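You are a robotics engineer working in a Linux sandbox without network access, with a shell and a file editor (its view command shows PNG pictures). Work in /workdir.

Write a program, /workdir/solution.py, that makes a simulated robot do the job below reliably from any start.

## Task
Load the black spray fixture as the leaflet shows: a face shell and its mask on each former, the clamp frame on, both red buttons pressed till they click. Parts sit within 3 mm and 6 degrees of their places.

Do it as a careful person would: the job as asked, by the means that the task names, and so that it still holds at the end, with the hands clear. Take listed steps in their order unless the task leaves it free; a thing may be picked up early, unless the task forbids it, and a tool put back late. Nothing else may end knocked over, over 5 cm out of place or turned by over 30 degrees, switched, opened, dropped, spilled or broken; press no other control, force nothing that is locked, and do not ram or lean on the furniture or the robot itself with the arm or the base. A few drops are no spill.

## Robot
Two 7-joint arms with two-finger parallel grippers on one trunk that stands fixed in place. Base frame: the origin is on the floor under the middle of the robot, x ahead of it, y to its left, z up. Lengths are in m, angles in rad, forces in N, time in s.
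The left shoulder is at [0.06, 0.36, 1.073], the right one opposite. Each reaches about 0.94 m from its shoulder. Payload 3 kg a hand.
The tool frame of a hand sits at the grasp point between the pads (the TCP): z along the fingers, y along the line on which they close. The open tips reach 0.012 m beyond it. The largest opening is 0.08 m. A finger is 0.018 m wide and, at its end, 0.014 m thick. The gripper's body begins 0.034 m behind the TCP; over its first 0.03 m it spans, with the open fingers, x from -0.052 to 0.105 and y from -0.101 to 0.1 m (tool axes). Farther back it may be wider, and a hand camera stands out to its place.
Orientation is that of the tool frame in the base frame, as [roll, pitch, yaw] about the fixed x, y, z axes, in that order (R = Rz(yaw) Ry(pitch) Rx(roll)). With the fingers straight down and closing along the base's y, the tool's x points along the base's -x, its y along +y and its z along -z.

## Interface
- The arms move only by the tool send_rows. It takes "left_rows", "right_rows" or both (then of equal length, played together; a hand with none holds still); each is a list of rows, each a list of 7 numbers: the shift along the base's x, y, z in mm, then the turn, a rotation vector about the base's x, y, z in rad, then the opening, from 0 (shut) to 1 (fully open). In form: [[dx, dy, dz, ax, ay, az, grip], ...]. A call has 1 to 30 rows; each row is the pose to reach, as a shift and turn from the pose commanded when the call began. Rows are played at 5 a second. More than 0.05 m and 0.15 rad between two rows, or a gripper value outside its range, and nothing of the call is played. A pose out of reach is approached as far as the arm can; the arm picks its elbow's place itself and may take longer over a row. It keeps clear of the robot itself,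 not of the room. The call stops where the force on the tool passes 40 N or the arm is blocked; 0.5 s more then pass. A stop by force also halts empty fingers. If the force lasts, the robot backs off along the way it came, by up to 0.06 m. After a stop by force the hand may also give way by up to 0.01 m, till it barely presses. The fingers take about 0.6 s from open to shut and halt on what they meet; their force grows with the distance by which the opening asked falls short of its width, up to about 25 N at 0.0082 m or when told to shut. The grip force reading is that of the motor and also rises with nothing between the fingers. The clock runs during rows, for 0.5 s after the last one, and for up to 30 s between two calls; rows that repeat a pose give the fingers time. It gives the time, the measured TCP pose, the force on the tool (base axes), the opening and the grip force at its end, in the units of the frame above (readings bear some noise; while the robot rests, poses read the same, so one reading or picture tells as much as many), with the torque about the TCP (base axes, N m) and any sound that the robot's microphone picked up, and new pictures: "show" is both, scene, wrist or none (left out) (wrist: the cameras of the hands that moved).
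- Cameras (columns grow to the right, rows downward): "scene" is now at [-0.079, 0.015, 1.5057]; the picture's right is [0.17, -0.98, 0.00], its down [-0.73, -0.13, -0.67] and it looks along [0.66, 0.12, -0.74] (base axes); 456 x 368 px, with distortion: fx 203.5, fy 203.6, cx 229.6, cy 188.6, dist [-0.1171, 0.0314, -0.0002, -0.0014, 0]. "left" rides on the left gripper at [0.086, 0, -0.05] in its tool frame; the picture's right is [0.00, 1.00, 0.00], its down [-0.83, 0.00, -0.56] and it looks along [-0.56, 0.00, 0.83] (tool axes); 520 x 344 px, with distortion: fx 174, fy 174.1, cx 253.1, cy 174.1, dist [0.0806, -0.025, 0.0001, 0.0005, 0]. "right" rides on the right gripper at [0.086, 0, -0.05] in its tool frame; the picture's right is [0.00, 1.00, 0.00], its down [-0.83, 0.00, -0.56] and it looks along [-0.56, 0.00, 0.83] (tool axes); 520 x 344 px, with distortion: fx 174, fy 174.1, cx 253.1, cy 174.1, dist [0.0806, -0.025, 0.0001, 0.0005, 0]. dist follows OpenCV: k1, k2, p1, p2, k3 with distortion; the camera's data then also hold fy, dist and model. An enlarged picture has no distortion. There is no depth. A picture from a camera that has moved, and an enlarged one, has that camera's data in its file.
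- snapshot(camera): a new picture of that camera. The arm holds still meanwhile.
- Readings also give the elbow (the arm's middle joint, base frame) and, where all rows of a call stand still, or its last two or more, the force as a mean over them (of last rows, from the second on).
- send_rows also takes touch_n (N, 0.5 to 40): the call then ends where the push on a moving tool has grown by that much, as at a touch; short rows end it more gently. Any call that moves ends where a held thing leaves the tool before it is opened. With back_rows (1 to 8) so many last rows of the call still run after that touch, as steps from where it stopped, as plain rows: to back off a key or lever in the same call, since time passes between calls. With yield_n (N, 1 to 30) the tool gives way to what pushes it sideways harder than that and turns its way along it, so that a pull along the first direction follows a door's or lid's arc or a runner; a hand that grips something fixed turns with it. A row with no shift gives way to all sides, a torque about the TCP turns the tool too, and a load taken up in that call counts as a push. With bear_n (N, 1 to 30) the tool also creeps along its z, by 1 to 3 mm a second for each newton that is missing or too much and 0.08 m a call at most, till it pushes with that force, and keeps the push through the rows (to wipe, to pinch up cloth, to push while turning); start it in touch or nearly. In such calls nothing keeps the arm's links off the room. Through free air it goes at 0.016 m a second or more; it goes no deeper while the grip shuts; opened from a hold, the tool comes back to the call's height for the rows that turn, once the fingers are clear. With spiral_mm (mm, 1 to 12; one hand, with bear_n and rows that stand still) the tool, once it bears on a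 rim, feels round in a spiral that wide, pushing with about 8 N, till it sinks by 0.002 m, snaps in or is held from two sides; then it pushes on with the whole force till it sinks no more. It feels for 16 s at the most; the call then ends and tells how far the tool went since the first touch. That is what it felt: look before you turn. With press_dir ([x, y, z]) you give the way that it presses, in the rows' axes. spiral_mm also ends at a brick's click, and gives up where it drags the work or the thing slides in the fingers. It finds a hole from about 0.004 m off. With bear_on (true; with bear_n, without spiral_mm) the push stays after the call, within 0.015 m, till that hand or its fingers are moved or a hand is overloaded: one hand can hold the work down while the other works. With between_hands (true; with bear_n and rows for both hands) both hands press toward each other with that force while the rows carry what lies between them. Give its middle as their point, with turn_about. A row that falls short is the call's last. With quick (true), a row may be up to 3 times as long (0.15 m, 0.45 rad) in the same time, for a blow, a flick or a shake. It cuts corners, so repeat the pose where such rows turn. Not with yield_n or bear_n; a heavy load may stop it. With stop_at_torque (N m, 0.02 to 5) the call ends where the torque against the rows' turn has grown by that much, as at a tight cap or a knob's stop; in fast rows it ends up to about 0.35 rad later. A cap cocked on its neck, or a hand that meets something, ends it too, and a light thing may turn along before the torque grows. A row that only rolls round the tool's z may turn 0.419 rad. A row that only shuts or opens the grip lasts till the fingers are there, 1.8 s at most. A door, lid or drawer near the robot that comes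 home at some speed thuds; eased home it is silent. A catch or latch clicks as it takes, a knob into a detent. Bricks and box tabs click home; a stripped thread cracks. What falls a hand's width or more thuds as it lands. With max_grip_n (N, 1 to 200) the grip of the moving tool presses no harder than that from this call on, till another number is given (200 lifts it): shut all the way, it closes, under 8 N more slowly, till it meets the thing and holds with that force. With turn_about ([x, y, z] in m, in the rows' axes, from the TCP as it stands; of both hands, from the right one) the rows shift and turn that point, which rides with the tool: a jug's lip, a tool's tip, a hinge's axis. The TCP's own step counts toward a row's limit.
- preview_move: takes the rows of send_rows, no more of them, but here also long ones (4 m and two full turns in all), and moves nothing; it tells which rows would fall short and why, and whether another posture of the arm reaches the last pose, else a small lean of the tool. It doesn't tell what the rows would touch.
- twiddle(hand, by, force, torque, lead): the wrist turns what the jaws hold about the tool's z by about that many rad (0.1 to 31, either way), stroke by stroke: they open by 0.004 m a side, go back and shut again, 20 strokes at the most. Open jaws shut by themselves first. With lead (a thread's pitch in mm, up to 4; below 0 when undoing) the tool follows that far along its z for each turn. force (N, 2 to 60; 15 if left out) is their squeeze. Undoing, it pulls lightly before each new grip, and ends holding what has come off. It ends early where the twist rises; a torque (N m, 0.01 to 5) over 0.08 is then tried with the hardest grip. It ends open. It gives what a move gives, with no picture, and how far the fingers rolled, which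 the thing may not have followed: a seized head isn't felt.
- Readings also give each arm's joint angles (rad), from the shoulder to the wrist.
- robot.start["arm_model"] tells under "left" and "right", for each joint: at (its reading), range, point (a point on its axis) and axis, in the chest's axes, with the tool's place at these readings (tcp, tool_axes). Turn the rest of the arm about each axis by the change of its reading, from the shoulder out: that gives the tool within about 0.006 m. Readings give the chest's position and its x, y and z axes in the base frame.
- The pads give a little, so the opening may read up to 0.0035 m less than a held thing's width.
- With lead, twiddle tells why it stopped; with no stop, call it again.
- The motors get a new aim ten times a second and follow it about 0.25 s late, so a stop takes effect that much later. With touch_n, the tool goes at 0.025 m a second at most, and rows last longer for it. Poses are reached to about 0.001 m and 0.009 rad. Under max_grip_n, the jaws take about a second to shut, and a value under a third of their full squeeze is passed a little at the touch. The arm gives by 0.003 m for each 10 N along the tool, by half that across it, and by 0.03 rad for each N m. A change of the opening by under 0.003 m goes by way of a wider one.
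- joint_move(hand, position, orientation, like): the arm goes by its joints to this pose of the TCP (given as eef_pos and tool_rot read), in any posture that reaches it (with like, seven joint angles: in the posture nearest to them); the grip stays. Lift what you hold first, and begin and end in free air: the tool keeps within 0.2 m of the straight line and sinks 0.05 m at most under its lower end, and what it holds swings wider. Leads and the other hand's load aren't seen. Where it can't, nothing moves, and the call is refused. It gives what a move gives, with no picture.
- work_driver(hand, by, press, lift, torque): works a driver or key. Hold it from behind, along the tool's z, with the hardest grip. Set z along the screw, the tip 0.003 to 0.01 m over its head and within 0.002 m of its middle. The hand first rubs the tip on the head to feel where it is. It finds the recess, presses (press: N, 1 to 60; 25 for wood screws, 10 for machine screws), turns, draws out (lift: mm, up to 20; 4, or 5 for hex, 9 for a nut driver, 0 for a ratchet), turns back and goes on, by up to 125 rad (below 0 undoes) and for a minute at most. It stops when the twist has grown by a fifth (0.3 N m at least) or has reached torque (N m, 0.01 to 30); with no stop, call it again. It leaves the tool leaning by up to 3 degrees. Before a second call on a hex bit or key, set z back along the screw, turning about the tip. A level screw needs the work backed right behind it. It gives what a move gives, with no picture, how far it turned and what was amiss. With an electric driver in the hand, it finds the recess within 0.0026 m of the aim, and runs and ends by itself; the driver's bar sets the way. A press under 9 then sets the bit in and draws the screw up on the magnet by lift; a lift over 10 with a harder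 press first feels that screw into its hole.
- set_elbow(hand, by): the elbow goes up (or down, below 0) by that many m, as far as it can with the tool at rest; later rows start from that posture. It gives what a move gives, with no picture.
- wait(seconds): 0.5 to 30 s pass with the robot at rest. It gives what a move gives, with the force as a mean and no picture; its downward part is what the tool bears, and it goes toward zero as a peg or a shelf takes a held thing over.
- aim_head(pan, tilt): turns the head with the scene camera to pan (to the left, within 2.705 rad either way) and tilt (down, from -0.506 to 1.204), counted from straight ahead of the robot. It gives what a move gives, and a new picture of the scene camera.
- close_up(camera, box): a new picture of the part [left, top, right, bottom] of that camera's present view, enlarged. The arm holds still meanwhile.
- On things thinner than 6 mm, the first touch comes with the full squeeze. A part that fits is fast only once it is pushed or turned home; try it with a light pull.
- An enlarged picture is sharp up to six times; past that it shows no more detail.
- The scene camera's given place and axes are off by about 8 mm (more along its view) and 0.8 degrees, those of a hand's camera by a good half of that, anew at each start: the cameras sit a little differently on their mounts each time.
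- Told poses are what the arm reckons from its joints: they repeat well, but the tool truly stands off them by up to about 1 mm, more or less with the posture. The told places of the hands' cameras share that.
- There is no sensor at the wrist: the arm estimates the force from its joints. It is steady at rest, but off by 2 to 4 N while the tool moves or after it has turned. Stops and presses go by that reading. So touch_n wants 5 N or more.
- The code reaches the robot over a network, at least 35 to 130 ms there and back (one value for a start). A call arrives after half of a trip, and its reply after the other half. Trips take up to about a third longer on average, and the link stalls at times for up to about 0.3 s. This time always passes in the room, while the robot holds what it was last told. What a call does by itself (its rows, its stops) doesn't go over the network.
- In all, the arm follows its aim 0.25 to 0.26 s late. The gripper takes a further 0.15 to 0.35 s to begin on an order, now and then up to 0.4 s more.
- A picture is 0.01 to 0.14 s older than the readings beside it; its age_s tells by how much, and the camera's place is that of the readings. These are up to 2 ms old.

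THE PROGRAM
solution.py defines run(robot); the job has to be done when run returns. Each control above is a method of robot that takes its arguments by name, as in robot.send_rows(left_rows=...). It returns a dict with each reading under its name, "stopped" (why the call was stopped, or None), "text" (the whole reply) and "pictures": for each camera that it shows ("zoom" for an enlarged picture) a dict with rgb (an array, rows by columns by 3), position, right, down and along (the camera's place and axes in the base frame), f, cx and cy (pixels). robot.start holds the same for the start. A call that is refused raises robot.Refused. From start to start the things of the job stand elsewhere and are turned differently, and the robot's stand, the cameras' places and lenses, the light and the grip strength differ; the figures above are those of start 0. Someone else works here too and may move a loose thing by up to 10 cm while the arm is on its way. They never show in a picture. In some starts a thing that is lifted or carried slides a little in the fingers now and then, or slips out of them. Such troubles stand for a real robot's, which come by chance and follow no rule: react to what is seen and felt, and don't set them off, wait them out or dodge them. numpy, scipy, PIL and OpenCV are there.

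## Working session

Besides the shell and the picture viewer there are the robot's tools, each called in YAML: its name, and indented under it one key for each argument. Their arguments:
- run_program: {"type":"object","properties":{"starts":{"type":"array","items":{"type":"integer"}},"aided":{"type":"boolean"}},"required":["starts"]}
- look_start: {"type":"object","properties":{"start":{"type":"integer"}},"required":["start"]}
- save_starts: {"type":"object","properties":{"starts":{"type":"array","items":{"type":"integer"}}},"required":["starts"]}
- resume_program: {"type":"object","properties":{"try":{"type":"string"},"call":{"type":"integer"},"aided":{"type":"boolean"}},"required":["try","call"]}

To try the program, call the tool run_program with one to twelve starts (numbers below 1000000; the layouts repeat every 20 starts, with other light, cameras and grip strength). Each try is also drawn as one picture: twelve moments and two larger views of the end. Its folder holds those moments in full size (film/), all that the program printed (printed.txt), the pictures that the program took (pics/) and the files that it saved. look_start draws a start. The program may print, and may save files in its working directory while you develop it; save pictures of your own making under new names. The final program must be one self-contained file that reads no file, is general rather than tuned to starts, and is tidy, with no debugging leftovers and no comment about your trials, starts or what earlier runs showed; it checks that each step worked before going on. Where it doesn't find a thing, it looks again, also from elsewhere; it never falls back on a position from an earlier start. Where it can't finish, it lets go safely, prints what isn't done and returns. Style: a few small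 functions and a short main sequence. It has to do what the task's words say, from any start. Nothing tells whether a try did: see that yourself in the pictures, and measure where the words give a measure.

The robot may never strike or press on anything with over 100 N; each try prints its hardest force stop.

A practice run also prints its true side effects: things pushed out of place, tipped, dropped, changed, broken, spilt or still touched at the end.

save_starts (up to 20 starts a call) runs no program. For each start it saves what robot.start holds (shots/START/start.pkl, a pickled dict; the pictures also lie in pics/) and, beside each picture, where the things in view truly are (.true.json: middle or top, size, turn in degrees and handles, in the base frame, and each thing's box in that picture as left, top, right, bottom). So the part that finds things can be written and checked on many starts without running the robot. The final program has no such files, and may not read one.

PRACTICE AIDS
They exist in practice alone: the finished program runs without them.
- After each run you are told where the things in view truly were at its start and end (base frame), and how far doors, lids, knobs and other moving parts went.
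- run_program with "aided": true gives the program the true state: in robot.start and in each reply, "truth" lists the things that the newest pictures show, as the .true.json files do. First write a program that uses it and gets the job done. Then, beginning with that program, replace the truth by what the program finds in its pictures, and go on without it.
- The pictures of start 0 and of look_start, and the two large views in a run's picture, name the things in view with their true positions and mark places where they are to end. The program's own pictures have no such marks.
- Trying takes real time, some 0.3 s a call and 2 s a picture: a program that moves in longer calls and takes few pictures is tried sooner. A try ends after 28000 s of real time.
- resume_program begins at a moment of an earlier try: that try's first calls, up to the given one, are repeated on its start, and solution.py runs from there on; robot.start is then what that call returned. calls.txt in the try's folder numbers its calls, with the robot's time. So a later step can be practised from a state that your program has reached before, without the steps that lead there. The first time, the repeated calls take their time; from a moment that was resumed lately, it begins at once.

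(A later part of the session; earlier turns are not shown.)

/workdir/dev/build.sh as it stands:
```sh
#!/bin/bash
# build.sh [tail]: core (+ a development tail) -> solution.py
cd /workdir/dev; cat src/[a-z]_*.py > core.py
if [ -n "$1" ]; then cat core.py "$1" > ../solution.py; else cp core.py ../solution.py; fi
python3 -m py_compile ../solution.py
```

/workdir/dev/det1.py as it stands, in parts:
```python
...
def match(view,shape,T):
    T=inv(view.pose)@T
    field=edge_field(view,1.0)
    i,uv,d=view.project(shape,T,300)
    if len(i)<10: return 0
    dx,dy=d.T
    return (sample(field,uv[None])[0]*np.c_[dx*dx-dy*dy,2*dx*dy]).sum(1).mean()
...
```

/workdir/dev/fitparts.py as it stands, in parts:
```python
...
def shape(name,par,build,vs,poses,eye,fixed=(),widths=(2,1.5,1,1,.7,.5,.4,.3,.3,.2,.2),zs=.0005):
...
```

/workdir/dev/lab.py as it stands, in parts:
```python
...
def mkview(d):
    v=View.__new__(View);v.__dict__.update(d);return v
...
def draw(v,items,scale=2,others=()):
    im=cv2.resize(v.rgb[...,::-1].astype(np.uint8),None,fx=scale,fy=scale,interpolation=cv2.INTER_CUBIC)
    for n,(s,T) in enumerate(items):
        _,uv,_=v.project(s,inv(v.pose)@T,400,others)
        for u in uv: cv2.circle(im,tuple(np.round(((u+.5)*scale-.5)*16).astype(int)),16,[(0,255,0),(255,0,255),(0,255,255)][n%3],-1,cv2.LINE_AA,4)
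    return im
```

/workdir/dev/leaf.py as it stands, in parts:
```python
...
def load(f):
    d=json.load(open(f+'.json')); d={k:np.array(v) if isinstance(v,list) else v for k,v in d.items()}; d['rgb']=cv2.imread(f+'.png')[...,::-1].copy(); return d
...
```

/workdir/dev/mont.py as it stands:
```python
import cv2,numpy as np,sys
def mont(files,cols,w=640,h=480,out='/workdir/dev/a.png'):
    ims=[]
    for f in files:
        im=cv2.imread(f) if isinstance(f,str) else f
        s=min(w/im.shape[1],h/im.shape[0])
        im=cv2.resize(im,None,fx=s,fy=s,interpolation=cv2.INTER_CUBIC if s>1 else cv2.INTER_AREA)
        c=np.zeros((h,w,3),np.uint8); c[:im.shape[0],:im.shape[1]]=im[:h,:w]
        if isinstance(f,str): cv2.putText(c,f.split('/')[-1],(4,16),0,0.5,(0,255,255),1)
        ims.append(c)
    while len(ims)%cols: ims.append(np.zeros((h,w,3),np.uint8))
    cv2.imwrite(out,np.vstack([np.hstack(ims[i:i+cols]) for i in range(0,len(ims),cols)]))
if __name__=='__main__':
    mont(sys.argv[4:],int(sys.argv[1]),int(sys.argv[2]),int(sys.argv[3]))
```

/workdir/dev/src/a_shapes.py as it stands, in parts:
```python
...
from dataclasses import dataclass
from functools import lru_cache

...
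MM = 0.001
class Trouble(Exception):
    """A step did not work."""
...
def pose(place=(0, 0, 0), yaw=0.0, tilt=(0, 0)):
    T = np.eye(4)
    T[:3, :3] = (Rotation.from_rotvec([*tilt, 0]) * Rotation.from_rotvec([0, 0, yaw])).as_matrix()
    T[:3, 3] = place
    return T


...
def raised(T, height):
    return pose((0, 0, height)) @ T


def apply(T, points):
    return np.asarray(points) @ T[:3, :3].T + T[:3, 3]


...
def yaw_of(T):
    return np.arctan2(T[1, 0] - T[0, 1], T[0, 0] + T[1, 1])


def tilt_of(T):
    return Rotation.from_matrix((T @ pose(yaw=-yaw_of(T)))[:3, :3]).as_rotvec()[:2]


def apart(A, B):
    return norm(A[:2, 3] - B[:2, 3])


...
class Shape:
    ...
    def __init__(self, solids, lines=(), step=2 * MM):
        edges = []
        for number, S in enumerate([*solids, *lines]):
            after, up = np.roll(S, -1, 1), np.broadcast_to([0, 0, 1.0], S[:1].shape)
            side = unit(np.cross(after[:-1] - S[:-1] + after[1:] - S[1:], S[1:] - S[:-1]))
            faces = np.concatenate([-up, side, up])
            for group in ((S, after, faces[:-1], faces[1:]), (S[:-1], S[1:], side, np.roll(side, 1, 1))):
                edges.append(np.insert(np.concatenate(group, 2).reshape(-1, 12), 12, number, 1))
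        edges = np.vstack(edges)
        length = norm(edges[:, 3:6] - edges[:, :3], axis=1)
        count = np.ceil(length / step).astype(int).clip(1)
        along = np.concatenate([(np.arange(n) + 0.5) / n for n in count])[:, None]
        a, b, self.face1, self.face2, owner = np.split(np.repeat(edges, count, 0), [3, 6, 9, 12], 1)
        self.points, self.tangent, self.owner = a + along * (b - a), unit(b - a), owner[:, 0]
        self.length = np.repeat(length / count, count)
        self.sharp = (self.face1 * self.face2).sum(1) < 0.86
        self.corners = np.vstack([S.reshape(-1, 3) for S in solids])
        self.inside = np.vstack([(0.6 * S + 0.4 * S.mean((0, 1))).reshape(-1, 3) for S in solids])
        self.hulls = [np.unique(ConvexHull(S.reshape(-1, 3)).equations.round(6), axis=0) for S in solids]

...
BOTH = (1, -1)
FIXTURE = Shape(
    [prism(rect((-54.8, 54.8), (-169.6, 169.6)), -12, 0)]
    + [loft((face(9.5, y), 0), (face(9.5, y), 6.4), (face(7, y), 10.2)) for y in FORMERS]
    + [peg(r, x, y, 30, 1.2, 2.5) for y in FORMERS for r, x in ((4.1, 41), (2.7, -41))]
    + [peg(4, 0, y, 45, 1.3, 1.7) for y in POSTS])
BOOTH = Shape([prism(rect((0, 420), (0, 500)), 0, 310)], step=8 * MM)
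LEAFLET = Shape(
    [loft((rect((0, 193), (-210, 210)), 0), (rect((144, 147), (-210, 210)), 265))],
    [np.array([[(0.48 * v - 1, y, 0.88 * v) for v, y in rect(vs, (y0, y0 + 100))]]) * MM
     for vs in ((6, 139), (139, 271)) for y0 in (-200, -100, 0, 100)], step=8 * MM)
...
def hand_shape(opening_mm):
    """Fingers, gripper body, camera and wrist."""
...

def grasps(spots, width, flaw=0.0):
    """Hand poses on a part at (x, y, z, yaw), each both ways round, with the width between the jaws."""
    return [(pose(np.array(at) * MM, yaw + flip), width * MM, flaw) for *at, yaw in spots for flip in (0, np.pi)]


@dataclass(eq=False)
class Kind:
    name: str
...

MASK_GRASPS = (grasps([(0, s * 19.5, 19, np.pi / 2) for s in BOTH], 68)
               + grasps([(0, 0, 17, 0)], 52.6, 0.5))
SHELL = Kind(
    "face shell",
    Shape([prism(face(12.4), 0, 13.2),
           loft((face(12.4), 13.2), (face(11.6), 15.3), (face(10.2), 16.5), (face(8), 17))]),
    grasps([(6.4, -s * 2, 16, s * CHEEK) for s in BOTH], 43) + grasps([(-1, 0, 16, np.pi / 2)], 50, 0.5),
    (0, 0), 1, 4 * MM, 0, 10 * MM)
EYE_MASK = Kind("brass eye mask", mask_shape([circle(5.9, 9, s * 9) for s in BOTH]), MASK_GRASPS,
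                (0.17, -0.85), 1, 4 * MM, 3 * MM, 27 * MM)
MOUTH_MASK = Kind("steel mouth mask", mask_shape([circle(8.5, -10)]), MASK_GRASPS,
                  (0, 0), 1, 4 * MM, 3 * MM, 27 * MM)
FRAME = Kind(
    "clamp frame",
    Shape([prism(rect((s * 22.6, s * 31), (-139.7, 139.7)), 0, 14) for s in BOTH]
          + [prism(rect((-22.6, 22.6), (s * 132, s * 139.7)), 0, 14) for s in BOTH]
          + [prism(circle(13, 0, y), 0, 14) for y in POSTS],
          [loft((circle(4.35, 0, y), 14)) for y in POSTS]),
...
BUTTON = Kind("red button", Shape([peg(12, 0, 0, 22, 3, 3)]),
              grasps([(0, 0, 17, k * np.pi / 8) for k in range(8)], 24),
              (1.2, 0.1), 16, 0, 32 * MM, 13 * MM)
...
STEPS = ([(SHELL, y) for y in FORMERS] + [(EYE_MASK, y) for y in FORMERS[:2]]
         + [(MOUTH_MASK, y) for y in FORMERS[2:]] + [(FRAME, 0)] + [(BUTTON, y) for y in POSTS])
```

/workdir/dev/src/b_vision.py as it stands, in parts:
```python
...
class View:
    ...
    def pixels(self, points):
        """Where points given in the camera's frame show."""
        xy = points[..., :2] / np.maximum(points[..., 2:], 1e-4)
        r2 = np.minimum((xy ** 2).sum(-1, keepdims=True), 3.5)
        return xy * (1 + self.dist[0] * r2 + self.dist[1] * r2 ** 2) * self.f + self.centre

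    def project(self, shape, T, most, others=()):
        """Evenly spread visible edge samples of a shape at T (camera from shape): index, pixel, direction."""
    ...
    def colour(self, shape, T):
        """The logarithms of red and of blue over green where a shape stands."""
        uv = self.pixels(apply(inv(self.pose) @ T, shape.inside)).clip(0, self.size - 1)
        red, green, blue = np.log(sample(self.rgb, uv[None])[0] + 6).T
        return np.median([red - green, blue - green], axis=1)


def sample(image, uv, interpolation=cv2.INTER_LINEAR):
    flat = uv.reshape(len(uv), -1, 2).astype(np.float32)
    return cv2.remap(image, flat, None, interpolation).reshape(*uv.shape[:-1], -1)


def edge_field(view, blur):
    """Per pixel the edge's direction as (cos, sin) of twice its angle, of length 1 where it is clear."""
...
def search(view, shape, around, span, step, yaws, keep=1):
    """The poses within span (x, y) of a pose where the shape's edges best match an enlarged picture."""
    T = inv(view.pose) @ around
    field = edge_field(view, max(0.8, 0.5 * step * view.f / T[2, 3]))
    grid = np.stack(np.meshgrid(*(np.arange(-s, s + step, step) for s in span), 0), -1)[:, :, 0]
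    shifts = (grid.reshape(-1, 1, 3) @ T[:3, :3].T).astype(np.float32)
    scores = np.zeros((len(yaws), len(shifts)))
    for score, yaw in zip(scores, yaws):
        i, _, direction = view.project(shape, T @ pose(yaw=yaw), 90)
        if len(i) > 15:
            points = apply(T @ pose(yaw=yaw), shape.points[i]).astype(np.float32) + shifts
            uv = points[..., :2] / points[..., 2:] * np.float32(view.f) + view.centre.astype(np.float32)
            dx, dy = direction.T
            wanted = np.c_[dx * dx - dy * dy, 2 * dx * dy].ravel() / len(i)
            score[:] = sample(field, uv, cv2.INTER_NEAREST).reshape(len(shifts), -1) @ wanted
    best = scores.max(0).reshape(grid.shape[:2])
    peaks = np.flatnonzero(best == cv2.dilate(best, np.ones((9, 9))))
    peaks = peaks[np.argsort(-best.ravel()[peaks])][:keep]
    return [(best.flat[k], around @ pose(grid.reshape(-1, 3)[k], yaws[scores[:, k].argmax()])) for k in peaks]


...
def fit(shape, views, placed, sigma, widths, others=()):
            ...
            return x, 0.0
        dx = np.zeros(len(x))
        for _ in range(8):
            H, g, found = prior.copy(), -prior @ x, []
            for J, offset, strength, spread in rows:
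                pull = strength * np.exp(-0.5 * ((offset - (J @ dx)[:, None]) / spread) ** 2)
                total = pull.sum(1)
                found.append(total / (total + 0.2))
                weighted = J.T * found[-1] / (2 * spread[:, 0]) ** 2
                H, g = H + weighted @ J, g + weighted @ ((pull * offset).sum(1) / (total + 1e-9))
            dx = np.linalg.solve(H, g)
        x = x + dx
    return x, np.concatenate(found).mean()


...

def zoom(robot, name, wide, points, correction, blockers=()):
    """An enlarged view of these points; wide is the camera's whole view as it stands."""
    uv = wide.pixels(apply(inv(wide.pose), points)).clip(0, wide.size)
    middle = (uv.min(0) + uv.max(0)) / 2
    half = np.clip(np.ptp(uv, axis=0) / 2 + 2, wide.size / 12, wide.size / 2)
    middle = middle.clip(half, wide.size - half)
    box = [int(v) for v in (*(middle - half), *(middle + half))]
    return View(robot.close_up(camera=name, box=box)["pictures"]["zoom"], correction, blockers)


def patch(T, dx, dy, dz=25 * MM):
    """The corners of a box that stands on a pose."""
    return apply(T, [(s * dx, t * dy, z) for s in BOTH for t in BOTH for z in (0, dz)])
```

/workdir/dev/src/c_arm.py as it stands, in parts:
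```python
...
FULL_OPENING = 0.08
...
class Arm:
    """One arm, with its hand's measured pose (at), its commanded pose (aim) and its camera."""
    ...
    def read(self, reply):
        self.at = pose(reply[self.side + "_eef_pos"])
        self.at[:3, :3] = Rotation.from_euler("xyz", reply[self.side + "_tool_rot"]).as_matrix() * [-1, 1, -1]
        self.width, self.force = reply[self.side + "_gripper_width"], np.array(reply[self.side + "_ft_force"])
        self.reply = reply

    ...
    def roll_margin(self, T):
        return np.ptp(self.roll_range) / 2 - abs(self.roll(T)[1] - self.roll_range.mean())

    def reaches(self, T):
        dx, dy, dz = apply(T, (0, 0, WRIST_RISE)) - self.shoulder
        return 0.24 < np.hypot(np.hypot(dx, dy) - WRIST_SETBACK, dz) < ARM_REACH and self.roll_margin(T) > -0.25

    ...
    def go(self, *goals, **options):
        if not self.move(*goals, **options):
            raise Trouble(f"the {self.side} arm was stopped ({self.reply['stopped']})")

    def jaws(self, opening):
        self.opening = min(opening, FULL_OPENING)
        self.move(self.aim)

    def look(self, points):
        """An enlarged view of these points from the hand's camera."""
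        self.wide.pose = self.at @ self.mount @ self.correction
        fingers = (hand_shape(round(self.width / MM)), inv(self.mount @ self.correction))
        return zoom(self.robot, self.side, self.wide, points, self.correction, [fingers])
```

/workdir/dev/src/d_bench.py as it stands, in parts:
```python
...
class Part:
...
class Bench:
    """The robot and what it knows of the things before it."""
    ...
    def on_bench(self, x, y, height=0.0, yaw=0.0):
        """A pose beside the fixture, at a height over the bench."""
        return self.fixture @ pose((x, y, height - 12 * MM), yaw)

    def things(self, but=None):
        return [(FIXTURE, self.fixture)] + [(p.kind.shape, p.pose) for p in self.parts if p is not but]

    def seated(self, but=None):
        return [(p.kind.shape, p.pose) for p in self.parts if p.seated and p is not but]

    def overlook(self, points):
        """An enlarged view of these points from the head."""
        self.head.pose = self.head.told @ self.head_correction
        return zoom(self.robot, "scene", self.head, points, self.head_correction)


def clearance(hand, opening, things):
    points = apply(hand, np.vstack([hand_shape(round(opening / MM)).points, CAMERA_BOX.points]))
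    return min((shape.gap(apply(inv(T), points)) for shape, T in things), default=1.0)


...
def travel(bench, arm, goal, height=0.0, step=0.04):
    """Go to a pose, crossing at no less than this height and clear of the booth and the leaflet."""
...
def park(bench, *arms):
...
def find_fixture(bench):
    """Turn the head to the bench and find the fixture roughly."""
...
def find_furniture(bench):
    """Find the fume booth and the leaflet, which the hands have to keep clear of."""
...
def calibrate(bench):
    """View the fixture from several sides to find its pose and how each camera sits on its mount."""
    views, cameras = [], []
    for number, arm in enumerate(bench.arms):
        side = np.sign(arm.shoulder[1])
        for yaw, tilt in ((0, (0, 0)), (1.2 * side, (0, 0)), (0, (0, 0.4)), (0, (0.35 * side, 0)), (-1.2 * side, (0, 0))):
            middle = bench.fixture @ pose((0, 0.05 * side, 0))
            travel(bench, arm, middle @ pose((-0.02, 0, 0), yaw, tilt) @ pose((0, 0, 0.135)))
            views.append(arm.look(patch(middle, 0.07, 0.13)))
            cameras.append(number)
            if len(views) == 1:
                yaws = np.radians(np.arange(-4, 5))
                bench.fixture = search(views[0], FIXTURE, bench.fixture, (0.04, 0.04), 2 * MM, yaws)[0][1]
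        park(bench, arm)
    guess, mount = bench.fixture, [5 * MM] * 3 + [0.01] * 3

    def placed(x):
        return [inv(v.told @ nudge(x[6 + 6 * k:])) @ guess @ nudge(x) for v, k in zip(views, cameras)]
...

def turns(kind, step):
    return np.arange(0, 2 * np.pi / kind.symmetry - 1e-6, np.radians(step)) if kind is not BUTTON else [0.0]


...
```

View /workdir/dev/a.png

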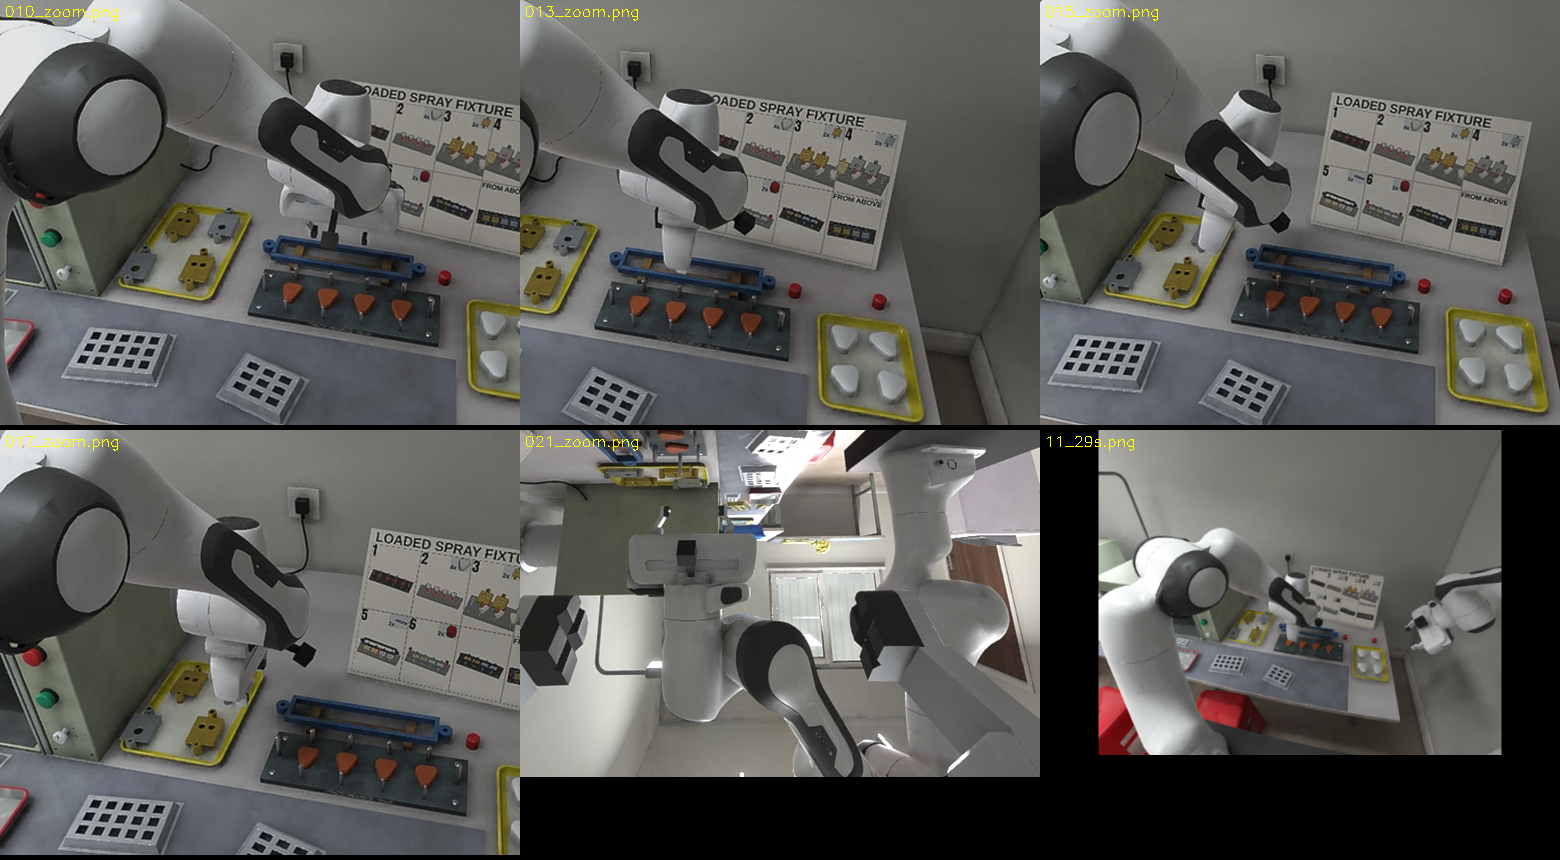

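```bash
cd /workdir/dev; python3 - <<'E'
s=open('src/a_shapes.py').read()
old=s[s.index("def grasps("):s.index("@dataclass(eq=False)\nclass Kind")]
s=s.replace(old,'''def grasps(spots, width, flaw=0.0, leans=(0,)):
    """Hand poses on a part at (x, y, z, yaw), each both ways round, with the width between the jaws."""
    return [(pose(np.array(at) * MM, yaw + flip) @ pose(tilt=(0, lean)), width * MM, flaw + 5 * abs(lean))
            for *at, yaw in spots for flip in (0, np.pi) for lean in leans]


''')
s=s.replace("for s in BOTH], 68)","for s in BOTH], 68, leans=(0, -0.2, 0.2))")
s=s.replace("""        self.inside =""","""        self.radius = norm(self.corners[:, :2], axis=1).max()
        self.inside =""")
open('src/a_shapes.py','w').write(s)

s=open('src/b_vision.py').read()
s=s.replace("""    shifts = (grid.reshape(-1, 1, 3) @ T[:3, :3].T).astype(np.float32)
    scores = np.zeros((len(yaws), len(shifts)))
""","""    lens = np.array([[view.f, 0, view.centre[0]], [0, view.f, view.centre[1]], [0, 0, 1]])
    shifts = (lens @ T[:3, :3] @ grid.reshape(-1, 3).T).astype(np.float32)
    scores = np.zeros((len(yaws), shifts.shape[1]))
""")
s=s.replace("""            points = apply(T @ pose(yaw=yaw), shape.points[i]).astype(np.float32) + shifts
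            uv = points[..., :2] / points[..., 2:] * np.float32(view.f) + view.centre.astype(np.float32)
            dx, dy = direction.T
            wanted = np.c_[dx * dx - dy * dy, 2 * dx * dy].ravel() / len(i)
            score[:] = sample(field, uv, cv2.INTER_NEAREST).reshape(len(shifts), -1) @ wanted
""","""            points = (lens @ apply(T @ pose(yaw=yaw), shape.points[i]).T).astype(np.float32)
            u, v, w = (np.add.outer(shift, point) for shift, point in zip(shifts, points))
            met = cv2.remap(field, u / w, v / w, cv2.INTER_NEAREST)
            score[:] = met.reshape(len(u), -1) @ doubled(direction).ravel().astype(np.float32) / len(i)
""")
s=s.replace('''def sample(image, uv, interpolation=cv2.INTER_LINEAR):
    flat = uv.reshape(len(uv), -1, 2).astype(np.float32)
    return cv2.remap(image, flat, None, interpolation).reshape(*uv.shape[:-1], -1)
''','''def sample(image, uv):
    flat = uv.reshape(len(uv), -1, 2).astype(np.float32)
    return cv2.remap(image, flat, None, cv2.INTER_LINEAR).reshape(*uv.shape[:-1], -1)


def doubled(direction):
    dx, dy = direction.T
    return np.c_[dx * dx - dy * dy, 2 * dx * dy]
''')
s=s.replace("weighted = J.T * found[-1] / (2 * spread[:, 0]) ** 2","weighted = J.T * found[-1] / spread[:, 0] ** 2 * min(0.25, 12 / len(J))")
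s=s.replace('''def zoom(robot''','''def match(view, shape, T, others=()):
    """How well the picture's edges run along those of the shape at T, up to 1."""
    T = inv(view.pose) @ T
    i, uv, direction = view.project(shape, T, 400, others)
    if len(i) < 15:
        return 0.0
    field = edge_field(view, max(1.0, 0.5 * MM * view.f / T[2, 3]))
    return (sample(field, uv[None])[0] * doubled(direction)).sum(1).mean()


def zoom(robot''')
open('src/b_vision.py','w').write(s)

s=open('src/c_arm.py').read()
s=s.replace('''    def jaws(self''','''    def settle(self, goal, tries=4):
        """Go to a nearby pose and take up what the joints fall short by."""
        for _ in range(tries):
            miss = inv(self.at) @ goal
            if norm(miss[:2, 3]) < 0.3 * MM and abs(miss[2, 3]) < MM and abs(yaw_of(miss)) < 0.003:
                return
            self.go(self.aim @ miss, step=8 * MM)

    def jaws(self''')
open('src/c_arm.py','w').write(s)

s=open('src/d_bench.py').read()
s=s[:s.index("def turns(")].rstrip()+"\n"
s=s.replace("""        for yaw, tilt in ((0, (0, 0)), (1.2 * side, (0, 0)), (0, (0, 0.4)), (0, (0.35 * side, 0)), (-1.2 * side, (0, 0))):
            middle = bench.fixture @ pose((0, 0.05 * side, 0))
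            travel(bench, arm, middle @ pose((-0.02, 0, 0), yaw, tilt) @ pose((0, 0, 0.135)))
            views.append(arm.look(patch(middle, 0.07, 0.13)))
""","""        for y, yaw, pitch, roll in ((0.12, 0, 0, 0), (0.05, 1.2, 0, 0), (-0.03, 0, 0.4, 0),
                                    (0.05, 0, 0, 0.35), (0.05, -1.2, 0, 0)):
            middle = bench.fixture @ pose((0, y * side, 0))
            travel(bench, arm, middle @ pose((-0.02, 0, 0), yaw * side, (roll * side, pitch)) @ pose((0, 0, 0.135)))
            views.append(arm.look(patch(middle, 0.07, 0.13)))
""")
s=s.replace('''    def things(self''','''    def loose(self, kind):
        return [p for p in self.parts if p.kind is kind and not p.seated]

    def things(self''')
open('src/d_bench.py','w').write(s)
E
cat > src/e_parts.py <<'E'


# ---------------------------------------------------------------- finding the parts

KINDS = (SHELL, EYE_MASK, MOUTH_MASK, FRAME, BUTTON)
TILES = [(x, y) for x in (-0.14, 0.17) for y in (-0.29, 0.01, 0.31)]     # beside the fixture, covering the bench


def around(kind, T, margin):
    """The corners of a box that holds a part, with a margin."""
    return patch(T, *(kind.shape.corners[:, :2].max(0) + margin))


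def scan(view, kind, middle, span, step, keep):
    """Scored poses within a span of the middle that have a part's edges and colour."""
    yaws = np.arange(0, 2 * np.pi / kind.symmetry, 1.5 * step / kind.shape.radius)
    return [(score, T) for score, T in search(view, kind.shape, middle, (span, span), step, yaws, keep)
            if norm(view.colour(kind.shape, T) - kind.colour) < 0.45]


def spot(view, kind, guess, span, others=()):
    """The pose of a part within a span of a guess, or None."""
    guesses = [guess] + [T for _, T in scan(view, kind, guess, span, 2 * MM, 2)]
    if kind in (EYE_MASK, MOUTH_MASK):
        guesses += [T @ pose(yaw=np.pi) for T in guesses[1:2]]
    fits = [locate(kind.shape, [view], T, (5 * MM, 2 * MM, 0.02, 0.1), others=others)[0] for T in guesses]
    scores = [match(view, kind.shape, T, others) * (norm(view.colour(kind.shape, T) - kind.colour) < 0.45) for T in fits]
    return fits[np.argmax(scores)] if max(scores) > 0.45 else None


def hand_view(bench, points):
    """A view of these points from the hand that is nearer to them."""
    middle = points.mean(0)
    arm = min(bench.arms, key=lambda a: norm(a.shoulder - middle))
    place = np.clip(middle, bench.on_bench(-0.2, -0.35, 0.22)[:3, 3], bench.on_bench(0.08, 0.28, 0.22)[:3, 3])
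    park(bench, *(a for a in bench.arms if a is not arm))
    travel(bench, arm, pose(place))
    return arm.look(points)


def survey(bench, kinds, look):
    """Find the loose parts of these kinds anew: roughly in overviews, then each in a close view."""
    park(bench, *bench.arms)
    tiles = [(T, look(patch(T, 0.2, 0.21))) for T in (bench.on_bench(x, y) for x, y in TILES)]
    for kind in kinds:
        bench.parts = [p for p in bench.parts if p not in bench.loose(kind)]
        hints = [hint for T, view in tiles for hint in scan(view, kind, raised(T, kind.lies_at), 0.16, 4 * MM, 10)]
        for _, T in sorted(hints, key=lambda hint: -hint[0])[:16]:
            known = [p for p in bench.parts if p.kind is kind]
            if len(known) < sum(k is kind for k, _ in STEPS) and all(apart(T, p.pose) > 22 * MM for p in known):
                T = spot(look(around(kind, T, 25 * MM)), kind, T, 8 * MM)
                if T is not None and all(apart(T, p.pose) > 22 * MM for p in known):
                    bench.parts.append(Part(kind, T))


def free_spot(bench, kind):
    """The barest place before the fixture, within reach of both arms."""
    park(bench, *bench.arms)
    spots = [bench.on_bench(x, y, 3 * MM) for x in (-0.13, -0.16, -0.19) for y in np.linspace(-0.16, 0.04, 11)]
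    view = bench.overlook(np.vstack([around(kind, T, 40 * MM) for T in spots]))
    edges = norm(edge_field(view, 2.0), axis=2)
    dx, dy = kind.shape.corners[:, :2].max(0) + 30 * MM
    floor = np.reshape(np.meshgrid(np.linspace(-dx, dx, 40), np.linspace(-dy, dy, 40), 0), (3, -1)).T
    return min(spots, key=lambda T: sample(edges, view.pixels(apply(inv(view.pose) @ T, floor))[None]).mean())
E
cat > src/f_handle.py <<'E'


# ---------------------------------------------------------------- handling

PICK_GAP, RELEASE_GAP = 12 * MM, 7 * MM     # how much wider than a part the jaws stand
CRUISE = 85 * MM                            # height of the TCP over the fixture that clears everything on it


@dataclass(eq=False)
class Hold:
    """A way to take a part to a goal; grasp is the hand's pose in the part's frame."""
    arm: Arm
    part: Part
    grasp: np.ndarray
    width: float
    goal: np.ndarray


def awkwardness(arm, hand, room):
    """The cost of a hand pose that leaves this much room around the hand."""
    if room < 0.5 * MM or not arm.reaches(hand):
        return np.inf
    return 3 * max(0, 1 - room / (5 * MM)) + 2 * max(0, 0.25 - arm.roll_margin(hand)) + 0.15 * abs(yaw_of(hand))


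def choose(bench, parts, goals):
    """The best way to take one of these parts to one of these goals, or None."""
    rooms, options = {}, []

    def room(hand, opening, part):
        key = (part, opening, (hand.round(4) + 0).tobytes())
        if key not in rooms:
            rooms[key] = clearance(hand, opening, bench.things(but=part) + bench.furniture)
        return rooms[key]

    for part, arm, goal in product(parts, bench.arms, goals):
        for grasp, width, flaw in part.kind.grasps:
            start, end = part.pose @ grasp, goal @ grasp
            if arm.reaches(start) and arm.reaches(end):
                cost = (flaw + awkwardness(arm, start, room(start, width + PICK_GAP, part))
                        + awkwardness(arm, end, room(end, width + RELEASE_GAP, part) + 2 * MM)
                        + 0.3 * (norm((start - arm.at)[:2]) > 0.3))
                options.append((cost, Hold(arm, part, grasp, width, goal)))
    cost, hold = min(options, key=lambda option: option[0], default=(np.inf, None))
    return hold if cost < np.inf else None


def cruise(bench, arm, goal):
    travel(bench, arm, goal, bench.fixture[2, 3] + CRUISE, 0.03)


def approach(bench, parts, goals):
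    """Bring a hand just over one of the parts, looking at it on the way; None if no grasp will do."""
    low = False
    for _ in range(7):
        hold = choose(bench, parts, goals)
        if hold is None:
            return None
        arm, part, hand = hold.arm, hold.part, hold.part.pose @ hold.grasp
        over = apart(arm.at, hand) < 15 * MM and norm((arm.at - hand)[:3, :3]) < 0.3
        if over and low:
            return hold
        park(bench, *(a for a in bench.arms if a is not arm))
        arm.opening, low = min(hold.width + PICK_GAP, FULL_OPENING), over
        if low:
            arm.go(raised(hand, 24 * MM), step=0.02)
        else:
            cruise(bench, arm, raised(hand, 75 * MM))
        seen = spot(arm.look(around(part.kind, part.pose, 20 * MM)), part.kind, part.pose, 16 * MM, bench.things(but=part))
        if seen is None:
            raise Trouble(f"a {part.kind.name} is not where it was")
        part.pose = seen
    raise Trouble("the hand did not get over a part")


def pick(hold):
    """Lower the hand round the part, grip it and lift it."""
    arm, hand = hold.arm, hold.part.pose @ hold.grasp
    arm.go(raised(hand, 20 * MM), step=8 * MM)
    arm.go(hand, step=3 * MM, touch_n=8)
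    arm.jaws(0)
    if abs(arm.width - hold.width) > 5 * MM:
        raise Trouble(f"the grip missed the {hold.part.kind.name}")
    arm.go(raised(arm.aim, 30 * MM), step=10 * MM)


def measure(bench, hold):
    """See how the held part lies to the fixture, and correct the grasp to suit."""
    arm, part, kind = hold.arm, hold.part, hold.part.kind
    guess = arm.at @ inv(hold.grasp)
    near = np.vstack([around(kind, guess, 8 * MM), patch(hold.goal, 0.05, 0.045)])
    views = [arm.look(near)]
    if kind is FRAME:
        views.append(bench.overlook(near))
        views[1].blockers.append((hand_shape(round(arm.width / MM)), inv(views[1].pose) @ arm.at))
    for view in views:
        seen, found = locate(FIXTURE, [view], bench.fixture, (1.5 * MM, MM, 0.003, 0.004),
                             others=bench.seated() + [(kind.shape, guess)])
        if found < 0.4:
            raise Trouble("the fixture is not in view")
        view.pose = bench.fixture @ inv(seen) @ view.pose
    part.pose, found = locate(kind.shape, views, guess, (3 * MM, 1.5 * MM, 0.03, 0.04))
    if found < 0.45:
        raise Trouble(f"the {kind.name} is not in the hand as it was gripped")
    hold.grasp = inv(part.pose) @ arm.at


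def lower(hold):
    """Push the lined-up part down to its seat; tells whether it got there."""
    arm, stroke = hold.arm, hold.part.kind.stroke
    home, lag = hold.goal @ hold.grasp, arm.aim @ inv(arm.at)
    if arm.move(lag @ raised(home, stroke - 6 * MM), step=MM, touch_n=8):
        arm.move(lag @ raised(home, -2 * MM), step=2 * MM, touch_n=12)
    return (arm.at - home)[2, 3] < 2 * MM


def release(hold):
    hold.arm.jaws(hold.width + RELEASE_GAP)
    hold.arm.go(raised(hold.arm.aim, 35 * MM), step=8 * MM)


def seat(bench, hold):
    """Carry the held part over its place, line it up and put it on."""
    arm, kind = hold.arm, hold.part.kind
    cruise(bench, arm, raised(hold.goal, kind.stroke + 15 * MM) @ hold.grasp)
    for _ in range(4):
        measure(bench, hold)
        arm.go(raised(hold.goal, kind.stroke + 4 * MM) @ hold.grasp, step=4 * MM, touch_n=8)
        measure(bench, hold)
        arm.settle(raised(hold.goal, kind.stroke + 2 * MM) @ hold.grasp)
        if lower(hold):
            return release(hold)
        arm.go(raised(hold.goal, kind.stroke + 8 * MM) @ hold.grasp, step=4 * MM)
    raise Trouble(f"the {kind.name} did not go on")


def set_down(bench, hold):
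    """Put the held part down at its goal on the bench."""
    arm, hand = hold.arm, hold.goal @ hold.grasp
    cruise(bench, arm, raised(hand, 30 * MM))
    arm.move(raised(hand, -8 * MM), step=2 * MM, touch_n=6)
    hold.part.pose = arm.at @ inv(hold.grasp)
    release(hold)
E
sed -i 's/^from functools import lru_cache/from functools import lru_cache\nfrom itertools import product/' src/a_shapes.py
cat > t_dbg.py <<'E'


# ---- development hooks
import time, pickle, os
np.set_printoptions(precision=2,suppress=True,linewidth=170)
T0=time.time(); os.makedirs('ov',exist_ok=True); NOV=[0]
SHAPES={id(k.shape):k.name for k in KINDS}; SHAPES.update({id(FIXTURE):'fixture',id(BOOTH):'booth',id(LEAFLET):'leaflet'})
def say(*a): print('%4.0f'%(time.time()-T0),*a,flush=True)
def six(D): return '[%s|%s]'%(' '.join('%.1f'%v for v in D[:3,3]/MM),' '.join('%.1f'%v for v in np.degrees(Rotation.from_matrix(D[:3,:3]).as_rotvec())))
def where(T): return '(%.4f %.4f %.4f y%.0f t%.1f)'%(*T[:3,3],np.degrees(yaw_of(T)),np.degrees(norm(tilt_of(T))))
def keep(tag,v,items,others=()):
    NOV[0]+=1
    d=dict(v.__dict__); d['rgb']=v.rgb.astype(np.uint8); d['blockers']=[(next((o for o in range(0,82) if hand_shape(o) is s),None),T) for s,T in v.blockers]
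    pickle.dump((tag,d,[(SHAPES[id(s)],T) for s,T in items],[(SHAPES[id(s)],T) for s,T in others]),open('ov/%03d_%s.pkl'%(NOV[0],tag),'wb'))
    return NOV[0]
_spot=spot
def spot(view,kind,guess,span,others=()):
    T=_spot(view,kind,guess,span,others)
    n=keep('spot',view,[(kind.shape,guess if T is None else T)],others)
    say(n,'spot',kind.name,'NONE '+where(guess) if T is None else where(T)+' d'+six(inv(guess)@T)+' m%.2f'%match(view,kind.shape,T,others))
    return T
_locate=locate; MEAS=[0]
def locate(shape,views,guess,*a,**k):
    T,f=_locate(shape,views,guess,*a,**k)
    if MEAS[0]:
        n=[keep('meas',v,[(shape,T)],k.get('others',())) for v in views]
        say(n,'  meas',SHAPES[id(shape)],six(inv(guess)@T),'f%.2f'%f,'m',['%.2f'%match(v,shape,T,k.get('others',())) for v in views])
    return T,f
_measure=measure
def measure(bench,hold):
    MEAS[0]=1
    try: r=_measure(bench,hold)
    finally: MEAS[0]=0
    say('  part-goal',six(inv(hold.goal)@hold.part.pose)); return r
_move=Arm.move
def move(self,*g,**o):
    ok=_move(self,*g,**o); r=self.reply
    snd=[l for l in r['text'].split('\n') if any(w in l.lower() for w in ('click','thud','sound','heard','crack'))]
    if not ok or snd or VERBOSE[0]: say('   move',self.side,'ok' if ok else 'STOP %s'%r['stopped'],'miss',six(inv(g[-1])@self.at),'F',self.force,'w%.1f'%(self.width/MM),snd or '')
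    return ok
Arm.move=move; VERBOSE=[0]
_lower=lower
def lower(hold):
    say('  before lower',six(inv(hold.goal)@hold.arm.at@inv(hold.grasp)))
    r=_lower(hold); say('  lower',r,six(inv(hold.goal)@hold.arm.at@inv(hold.grasp)),'F',hold.arm.force); return r
_pick=pick
def pick(hold):
    say('pick',hold.part.kind.name,hold.arm.side,'grasp',six(hold.grasp),'at',where(hold.part.pose))
    r=_pick(hold); say('  width %.1f'%(hold.arm.width/MM)); return r
E
cat > t_first.py <<'E'


def run(robot):
    b=Bench(robot); park(b,*b.arms); find_fixture(b); calibrate(b); find_furniture(b)
    say('fixture',where(b.fixture),'%.4f'%yaw_of(b.fixture),[where(T) for s,T in b.furniture])
    survey(b,KINDS,b.overlook)
    for kind,y in STEPS[:9]:
        goals=[b.fixture@pose((0,y*MM,kind.seat),2*np.pi*k/kind.symmetry) for k in range(kind.symmetry)]
        hold=approach(b,b.loose(kind),goals)
        pick(hold); seat(b,hold)
        hold.part.pose,hold.part.seated=hold.goal,True
        spot(hold.arm.look(around(kind,hold.goal,10*MM)),kind,hold.goal,4*MM,b.things(but=hold.part))
    park(b,*b.arms)
E
cat t_dbg.py t_first.py > tail.py; ./build.sh tail.py
```

```text
(no output)
```

run_program:
  starts: [1]

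```text
start 1: the program crashed; ended at 48 s after 26 calls; force stops 0; side effects: none; picture: runs/009_start1/film.png
truly, at the start (base frame, m): white face shell middle [0.508, -0.144, 0.762], turned -80.0 degrees; brass eye mask middle [0.61, 0.399, 0.765], turned -90.0 degrees; white face shell middle [0.505, -0.212, 0.762], turned -107.0 degrees; brass eye mask middle [0.732, 0.478, 0.765], turned -95.0 degrees; white face shell middle [0.59, -0.147, 0.762], turned -100.0 degrees; steel mouth mask middle [0.614, 0.483, 0.765], turned -96.0 degrees; white face shell middle [0.587, -0.215, 0.762], turned -72.0 degrees; steel mouth mask middle [0.728, 0.394, 0.765], turned -91.0 degrees; blue clamp frame middle [0.723, 0.095, 0.769], turned -97.0 degrees; red clamp button middle [0.759, -0.238, 0.761], turned 69.0 degrees; red clamp button middle [0.696, -0.117, 0.761], turned 49.0 degrees; wooden rest middle [0.723, 0.095, 0.756], turned -97.0 degrees; tray of face shells middle [0.549, -0.18, 0.757], turned -92.0 degrees; steel paint mask with 9 windows middle [0.4, 0.2, 0.76], turned -104.0 degrees; masking leaflet middle [0.91, -0.013, 0.883], turned -89.0 degrees; tray of face masks middle [0.671, 0.438, 0.757], turned -93.0 degrees
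truly, at the end (base frame, m): white face shell middle [0.508, -0.144, 0.762], turned -80.0 degrees; brass eye mask middle [0.61, 0.399, 0.765], turned -90.0 degrees; white face shell middle [0.505, -0.212, 0.762], turned -107.0 degrees; brass eye mask middle [0.732, 0.478, 0.765], turned -95.0 degrees; white face shell middle [0.59, -0.147, 0.762], turned -100.0 degrees; steel mouth mask middle [0.614, 0.483, 0.765], turned -96.0 degrees; white face shell middle [0.587, -0.215, 0.762], turned -72.0 degrees; steel mouth mask middle [0.728, 0.394, 0.765], turned -91.0 degrees; blue clamp frame middle [0.723, 0.095, 0.769], turned -97.0 degrees; red clamp button middle [0.759, -0.238, 0.761], turned 69.0 degrees; red clamp button middle [0.696, -0.117, 0.761], turned 49.0 degrees; wooden rest middle [0.723, 0.095, 0.756], turned -97.0 degrees; steel paint mask with 9 windows middle [0.4, 0.2, 0.76], turned -104.0 degrees; green start button of the right fume booth middle [0.508, 0.604, 0.898], slid to -0.0 (shut 0.0, open 0.004); masking leaflet middle [0.91, -0.013, 0.883], turned -89.0 degrees; tray of face masks middle [0.671, 0.438, 0.757], turned -93.0 degrees
truly, parts that move: red stop button of the right fume booth slides from 0 (shut) to 4 (open) mm: -0 at the start, -0 to -0 on the way, -0 at the end; green start button of the right fume booth slides from 0 (shut) to 4 (open) mm: -0 at the start, -0 to -0 on the way, -0 at the end; fan speed knob of the right fume booth turns from 0 (shut) to 120 (open) degrees: 0 at the start, 0 to 0 on the way, 0 at the end
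  47    move right STOP None miss [-8.3 -6.5 7.8|0.0 -1.8 0.1] F [-0.2 -0.6  0.8] w80.0 
Traceback (most recent call last):
  File "solution.py", line 877, in run
    b=Bench(robot); park(b,*b.arms); find_fixture(b); calibrate(b); find_furniture(b)
                                                      ~~~~~~~~~^^^
  File "solution.py", line 595, in calibrate
    travel(bench, arm, middle @ pose((-0.02, 0, 0), yaw * side, (roll * side, pitch)) @ pose((0, 0, 0.135)))
    ~~~~~~^^^^^^^^^^^^^^^^^^^^^^^^^^^^^^^^^^^^^^^^^^^^^^^^^^^^^^^^^^^^^^^^^^^^^^^^^^^^^^^^^^^^^^^^^^^^^^^^^^
  File "solution.py", line 545, in travel
    arm.go(start, *max(turned, key=room), end, goal, step=step)
    ~~~~~~^^^^^^^^^^^^^^^^^^^^^^^^^^^^^^^^^^^^^^^^^^^^^^^^^^^^^
  File "solution.py", line 461, in go
    raise Trouble(f"the {self.side} arm was stopped ({self.reply['stopped']})")
<run_path>.Trouble: the right arm was stopped (None)
```

```bash
cd /workdir/dev; python3 - <<'E'
s=open('src/d_bench.py').read()
s=s.replace("((0.12, 0, 0, 0), (0.05, 1.2, 0, 0), (-0.03, 0, 0.4, 0),","((-0.03, 0, 0, 0), (0.05, 1.2, 0, 0), (0.12, 0, 0.4, 0),")
open('src/d_bench.py','w').write(s)
E
cat t_dbg.py t_first.py > tail.py; ./build.sh tail.py
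```

```text
(no output)
```

run_program:
  starts: [1]

```text
start 1: the program crashed; ended at 94 s after 76 calls; force stops 0; side effects: face tray is still touched; picture: runs/010_start1/film.png
truly, at the start (base frame, m): white face shell middle [0.508, -0.144, 0.762], turned -80.0 degrees; brass eye mask middle [0.61, 0.399, 0.765], turned -90.0 degrees; white face shell middle [0.505, -0.212, 0.762], turned -107.0 degrees; brass eye mask middle [0.732, 0.478, 0.765], turned -95.0 degrees; white face shell middle [0.59, -0.147, 0.762], turned -100.0 degrees; steel mouth mask middle [0.614, 0.483, 0.765], turned -96.0 degrees; white face shell middle [0.587, -0.215, 0.762], turned -72.0 degrees; steel mouth mask middle [0.728, 0.394, 0.765], turned -91.0 degrees; blue clamp frame middle [0.723, 0.095, 0.769], turned -97.0 degrees; red clamp button middle [0.759, -0.238, 0.761], turned 69.0 degrees; red clamp button middle [0.696, -0.117, 0.761], turned 49.0 degrees; wooden rest middle [0.723, 0.095, 0.756], turned -97.0 degrees; tray of face shells middle [0.549, -0.18, 0.757], turned -92.0 degrees; steel paint mask with 9 windows middle [0.4, 0.2, 0.76], turned -104.0 degrees; masking leaflet middle [0.91, -0.013, 0.883], turned -89.0 degrees; tray of face masks middle [0.671, 0.438, 0.757], turned -93.0 degrees
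truly, at the end (base frame, m): white face shell middle [0.508, -0.145, 0.762], turned -80.0 degrees; brass eye mask middle [0.61, 0.399, 0.765], turned -90.0 degrees; white face shell middle [0.506, -0.212, 0.762], turned -107.0 degrees; brass eye mask middle [0.732, 0.478, 0.765], turned -95.0 degrees; white face shell middle [0.59, -0.147, 0.762], turned -100.0 degrees; steel mouth mask middle [0.614, 0.483, 0.765], turned -96.0 degrees; white face shell middle [0.588, -0.216, 0.762], turned -72.0 degrees; steel mouth mask middle [0.728, 0.394, 0.765], turned -91.0 degrees; blue clamp frame middle [0.723, 0.095, 0.769], turned -97.0 degrees; red clamp button middle [0.759, -0.238, 0.761], turned 69.0 degrees; red clamp button middle [0.696, -0.117, 0.761], turned 49.0 degrees; tray of face shells middle [0.549, -0.18, 0.757], turned -92.0 degrees; wooden rest middle [0.723, 0.095, 0.756], turned -97.0 degrees; steel paint mask with 9 windows middle [0.4, 0.2, 0.76], turned -104.0 degrees; masking leaflet middle [0.91, -0.013, 0.883], turned -89.0 degrees
truly, parts that move: red stop button of the right fume booth slides from 0 (shut) to 4 (open) mm: -0 at the start, -0 to -0 on the way, -0 at the end; green start button of the right fume booth slides from 0 (shut) to 4 (open) mm: -0 at the start, -0 to -0 on the way, -0 at the end; fan speed knob of the right fume booth turns from 0 (shut) to 120 (open) degrees: 0 at the start, 0 to 0 on the way, 0 at the end
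 mouth mask NONE (0.9051 -0.1605 0.7541 y-93 t0.0)
  97 12 spot steel mouth mask NONE (0.5397 -0.3219 0.7541 y-177 t0.0)
  99 13 spot steel mouth mask NONE (0.3517 -0.3226 0.7541 y-177 t0.0)
 100 14 spot steel mouth mask NONE (0.3738 0.1815 0.7541 y77 t0.0)
 102 15 spot steel mouth mask NONE (0.5197 -0.3219 0.7541 y-177 t0.0)
 103 16 spot steel mouth mask NONE (0.9167 -0.0685 0.7541 y77 t0.0)
 105 17 spot steel mouth mask NONE (0.9015 -0.2645 0.7541 y176 t0.0)
 106 18 spot steel mouth mask NONE (0.5947 -0.0457 0.7541 y7 t0.0)
 108 19 spot steel mouth mask NONE (0.3938 0.1856 0.7541 y77 t0.0)
 109 20 spot steel mouth mask NONE (0.7317 0.2068 0.7541 y98 t0.0)
 110 21 spot steel mouth mask NONE (0.5506 -0.0418 0.7541 y91 t0.0)
 112 22 spot steel mouth mask NONE (0.4138 0.1817 0.7541 y77 t0.0)
 118 23 spot clamp frame (0.7231 0.0948 0.7616 y174 t0.2) d[1.1 0.1 -0.5|-0.0 -0.2 0.5] m0.83
 120 24 spot red button (0.6972 -0.1172 0.7499 y-1 t0.1) d[0.3 0.1 -0.3|-0.0 0.1 -1.3] m0.88
 121 25 spot red button (0.7609 -0.2386 0.7505 y1 t0.2) d[3.6 -1.5 0.4|0.1 0.1 0.8] m0.84
 131 26 spot face shell (0.5084 -0.1442 0.7551 y11 t0.6) d[-1.4 0.6 0.8|-0.3 -0.5 -0.1] m0.90
 133 27 spot face shell (0.5088 -0.1442 0.7543 y11 t0.7) d[0.4 -0.0 -0.8|0.2 -0.3 0.9] m0.83
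 133 pick face shell left grasp [6.4 2.0 16.0|0.0 0.0 -21.2] at (0.5088 -0.1442 0.7543 y11 t0.7)
 137    move left STOP stopped in row 7 (left hand): the force on the tool changed by as much as was asked; the commanded pose now lies on the row's line, as far along as the tool got miss [-0.5 -1.2 5.4|-0.0 -0.2 -0.2] F [-0.4  0.   2.5] w54.9 
Traceback (most recent call last):
  File "solution.py", line 883, in run
    pick(hold); seat(b,hold)
    ~~~~^^^^^^
  File "solution.py", line 873, in pick
    r=_pick(hold); say('  width %.1f'%(hold.arm.width/MM)); return r
  File "solution.py", line 761, in pick
    arm.go(hand, step=3 * MM, touch_n=8)
    ~~~~~~^^^^^^^^^^^^^^^^^^^^^^^^^^^^^^
  File "solution.py", line 461, in go
    raise Trouble(f"the {self.side} arm was stopped ({self.reply['stopped']})")
<run_path>.Trouble: the left arm was stopped (stopped in row 7 (left hand): the force on the tool changed by as much as was asked; the commanded pose now lies on the row's line, as far along as the tool got)
```

```bash
cd /workdir/dev; head -14 ../runs/010_start1/printed.txt; cat >> lab.py <<'E'
BYNAME={k.name:k.shape for k in KINDS}; BYNAME.update(fixture=FIXTURE,booth=BOOTH,leaflet=LEAFLET)
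KIND={k.name:k for k in KINDS}
def loadov(run,n):
    f=glob.glob('/workdir/runs/%s*/ov/%03d_*.pkl'%(run,n))[0]
    tag,d,items,others=pickle.load(open(f,'rb'))
    d['rgb']=d['rgb'].astype(np.float32); d['blockers']=[(hand_shape(o),T) for o,T in d['blockers']]
    return mkview(d),[(BYNAME[s],T) for s,T in items],[(BYNAME[s],T) for s,T in others],[s for s,T in items]
def showov(run,ns,cols=3,w=520,h=374,raw=False):
    ims=[]
    for n in ns:
        v,items,others,_=loadov(run,n); im=draw(v,[] if raw else items,2,others); cv2.putText(im,str(n),(8,30),0,1,(0,255,255),2); ims.append(im)
    mont(ims,cols,w,h)
E
cat > ov.py <<'E'
from lab import *
a=sys.argv[1:]; raw='raw' in a; a=[x for x in a if x!='raw']
ns=list(map(int,a[1:])); c=min(len(ns),2 if len(ns)<=4 else 3)
showov(a[0],ns,c,780 if c<=2 else 520,540 if c<=2 else 374,raw)
E
python3 ov.py 010 1 5 7 8 26 27
```

```text
  67 fixture (0.5901 0.1003 0.7621 y0 t0.0) 0.0037 ['(0.5181 0.5546 0.7501 y0 t0.0)', '(0.8219 -0.0155 0.7501 y2 t0.0)']
  77 1 spot face shell (0.5923 -0.1472 0.7542 y-11 t0.4) d[1.5 -1.3 0.1|-0.4 0.1 -1.9] m0.87
  79 2 spot face shell (0.5098 -0.1446 0.7542 y11 t0.2) d[-1.2 -2.6 0.1|-0.2 0.1 10.5] m0.87
  80 3 spot face shell (0.5899 -0.2157 0.7542 y20 t0.3) d[-1.7 -1.7 0.1|-0.1 -0.2 6.8] m0.88
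  81 4 spot face shell (0.5076 -0.2124 0.7543 y-19 t0.4) d[1.2 -2.1 0.2|-0.3 0.3 2.9] m0.85
  85 5 spot brass eye mask (0.6091 0.3993 0.7537 y0 t0.5) d[0.0 0.9 -0.4|-0.5 0.1 -0.1] m0.69
  86 6 spot brass eye mask (0.7301 0.4768 0.7535 y-5 t0.6) d[-0.5 -2.1 -0.6|-0.5 0.1 -2.9] m0.70
  90 7 spot steel mouth mask (0.7268 0.3933 0.7537 y-1 t0.8) d[-0.3 2.4 -0.4|-0.8 -0.0 -1.3] m0.70
  91 8 spot steel mouth mask NONE (0.4170 0.4097 0.7541 y7 t0.0)
  93 9 spot steel mouth mask NONE (0.6097 -0.3296 0.7541 y84 t0.0)
  94 10 spot steel mouth mask NONE (0.6077 -0.3256 0.7541 y-93 t0.0)
  96 11 spot steel mouth mask NONE (0.9051 -0.1605 0.7541 y-93 t0.0)
  97 12 spot steel mouth mask NONE (0.5397 -0.3219 0.7541 y-177 t0.0)
  99 13 spot steel mouth mask NONE (0.3517 -0.3226 0.7541 y-177 t0.0)
```

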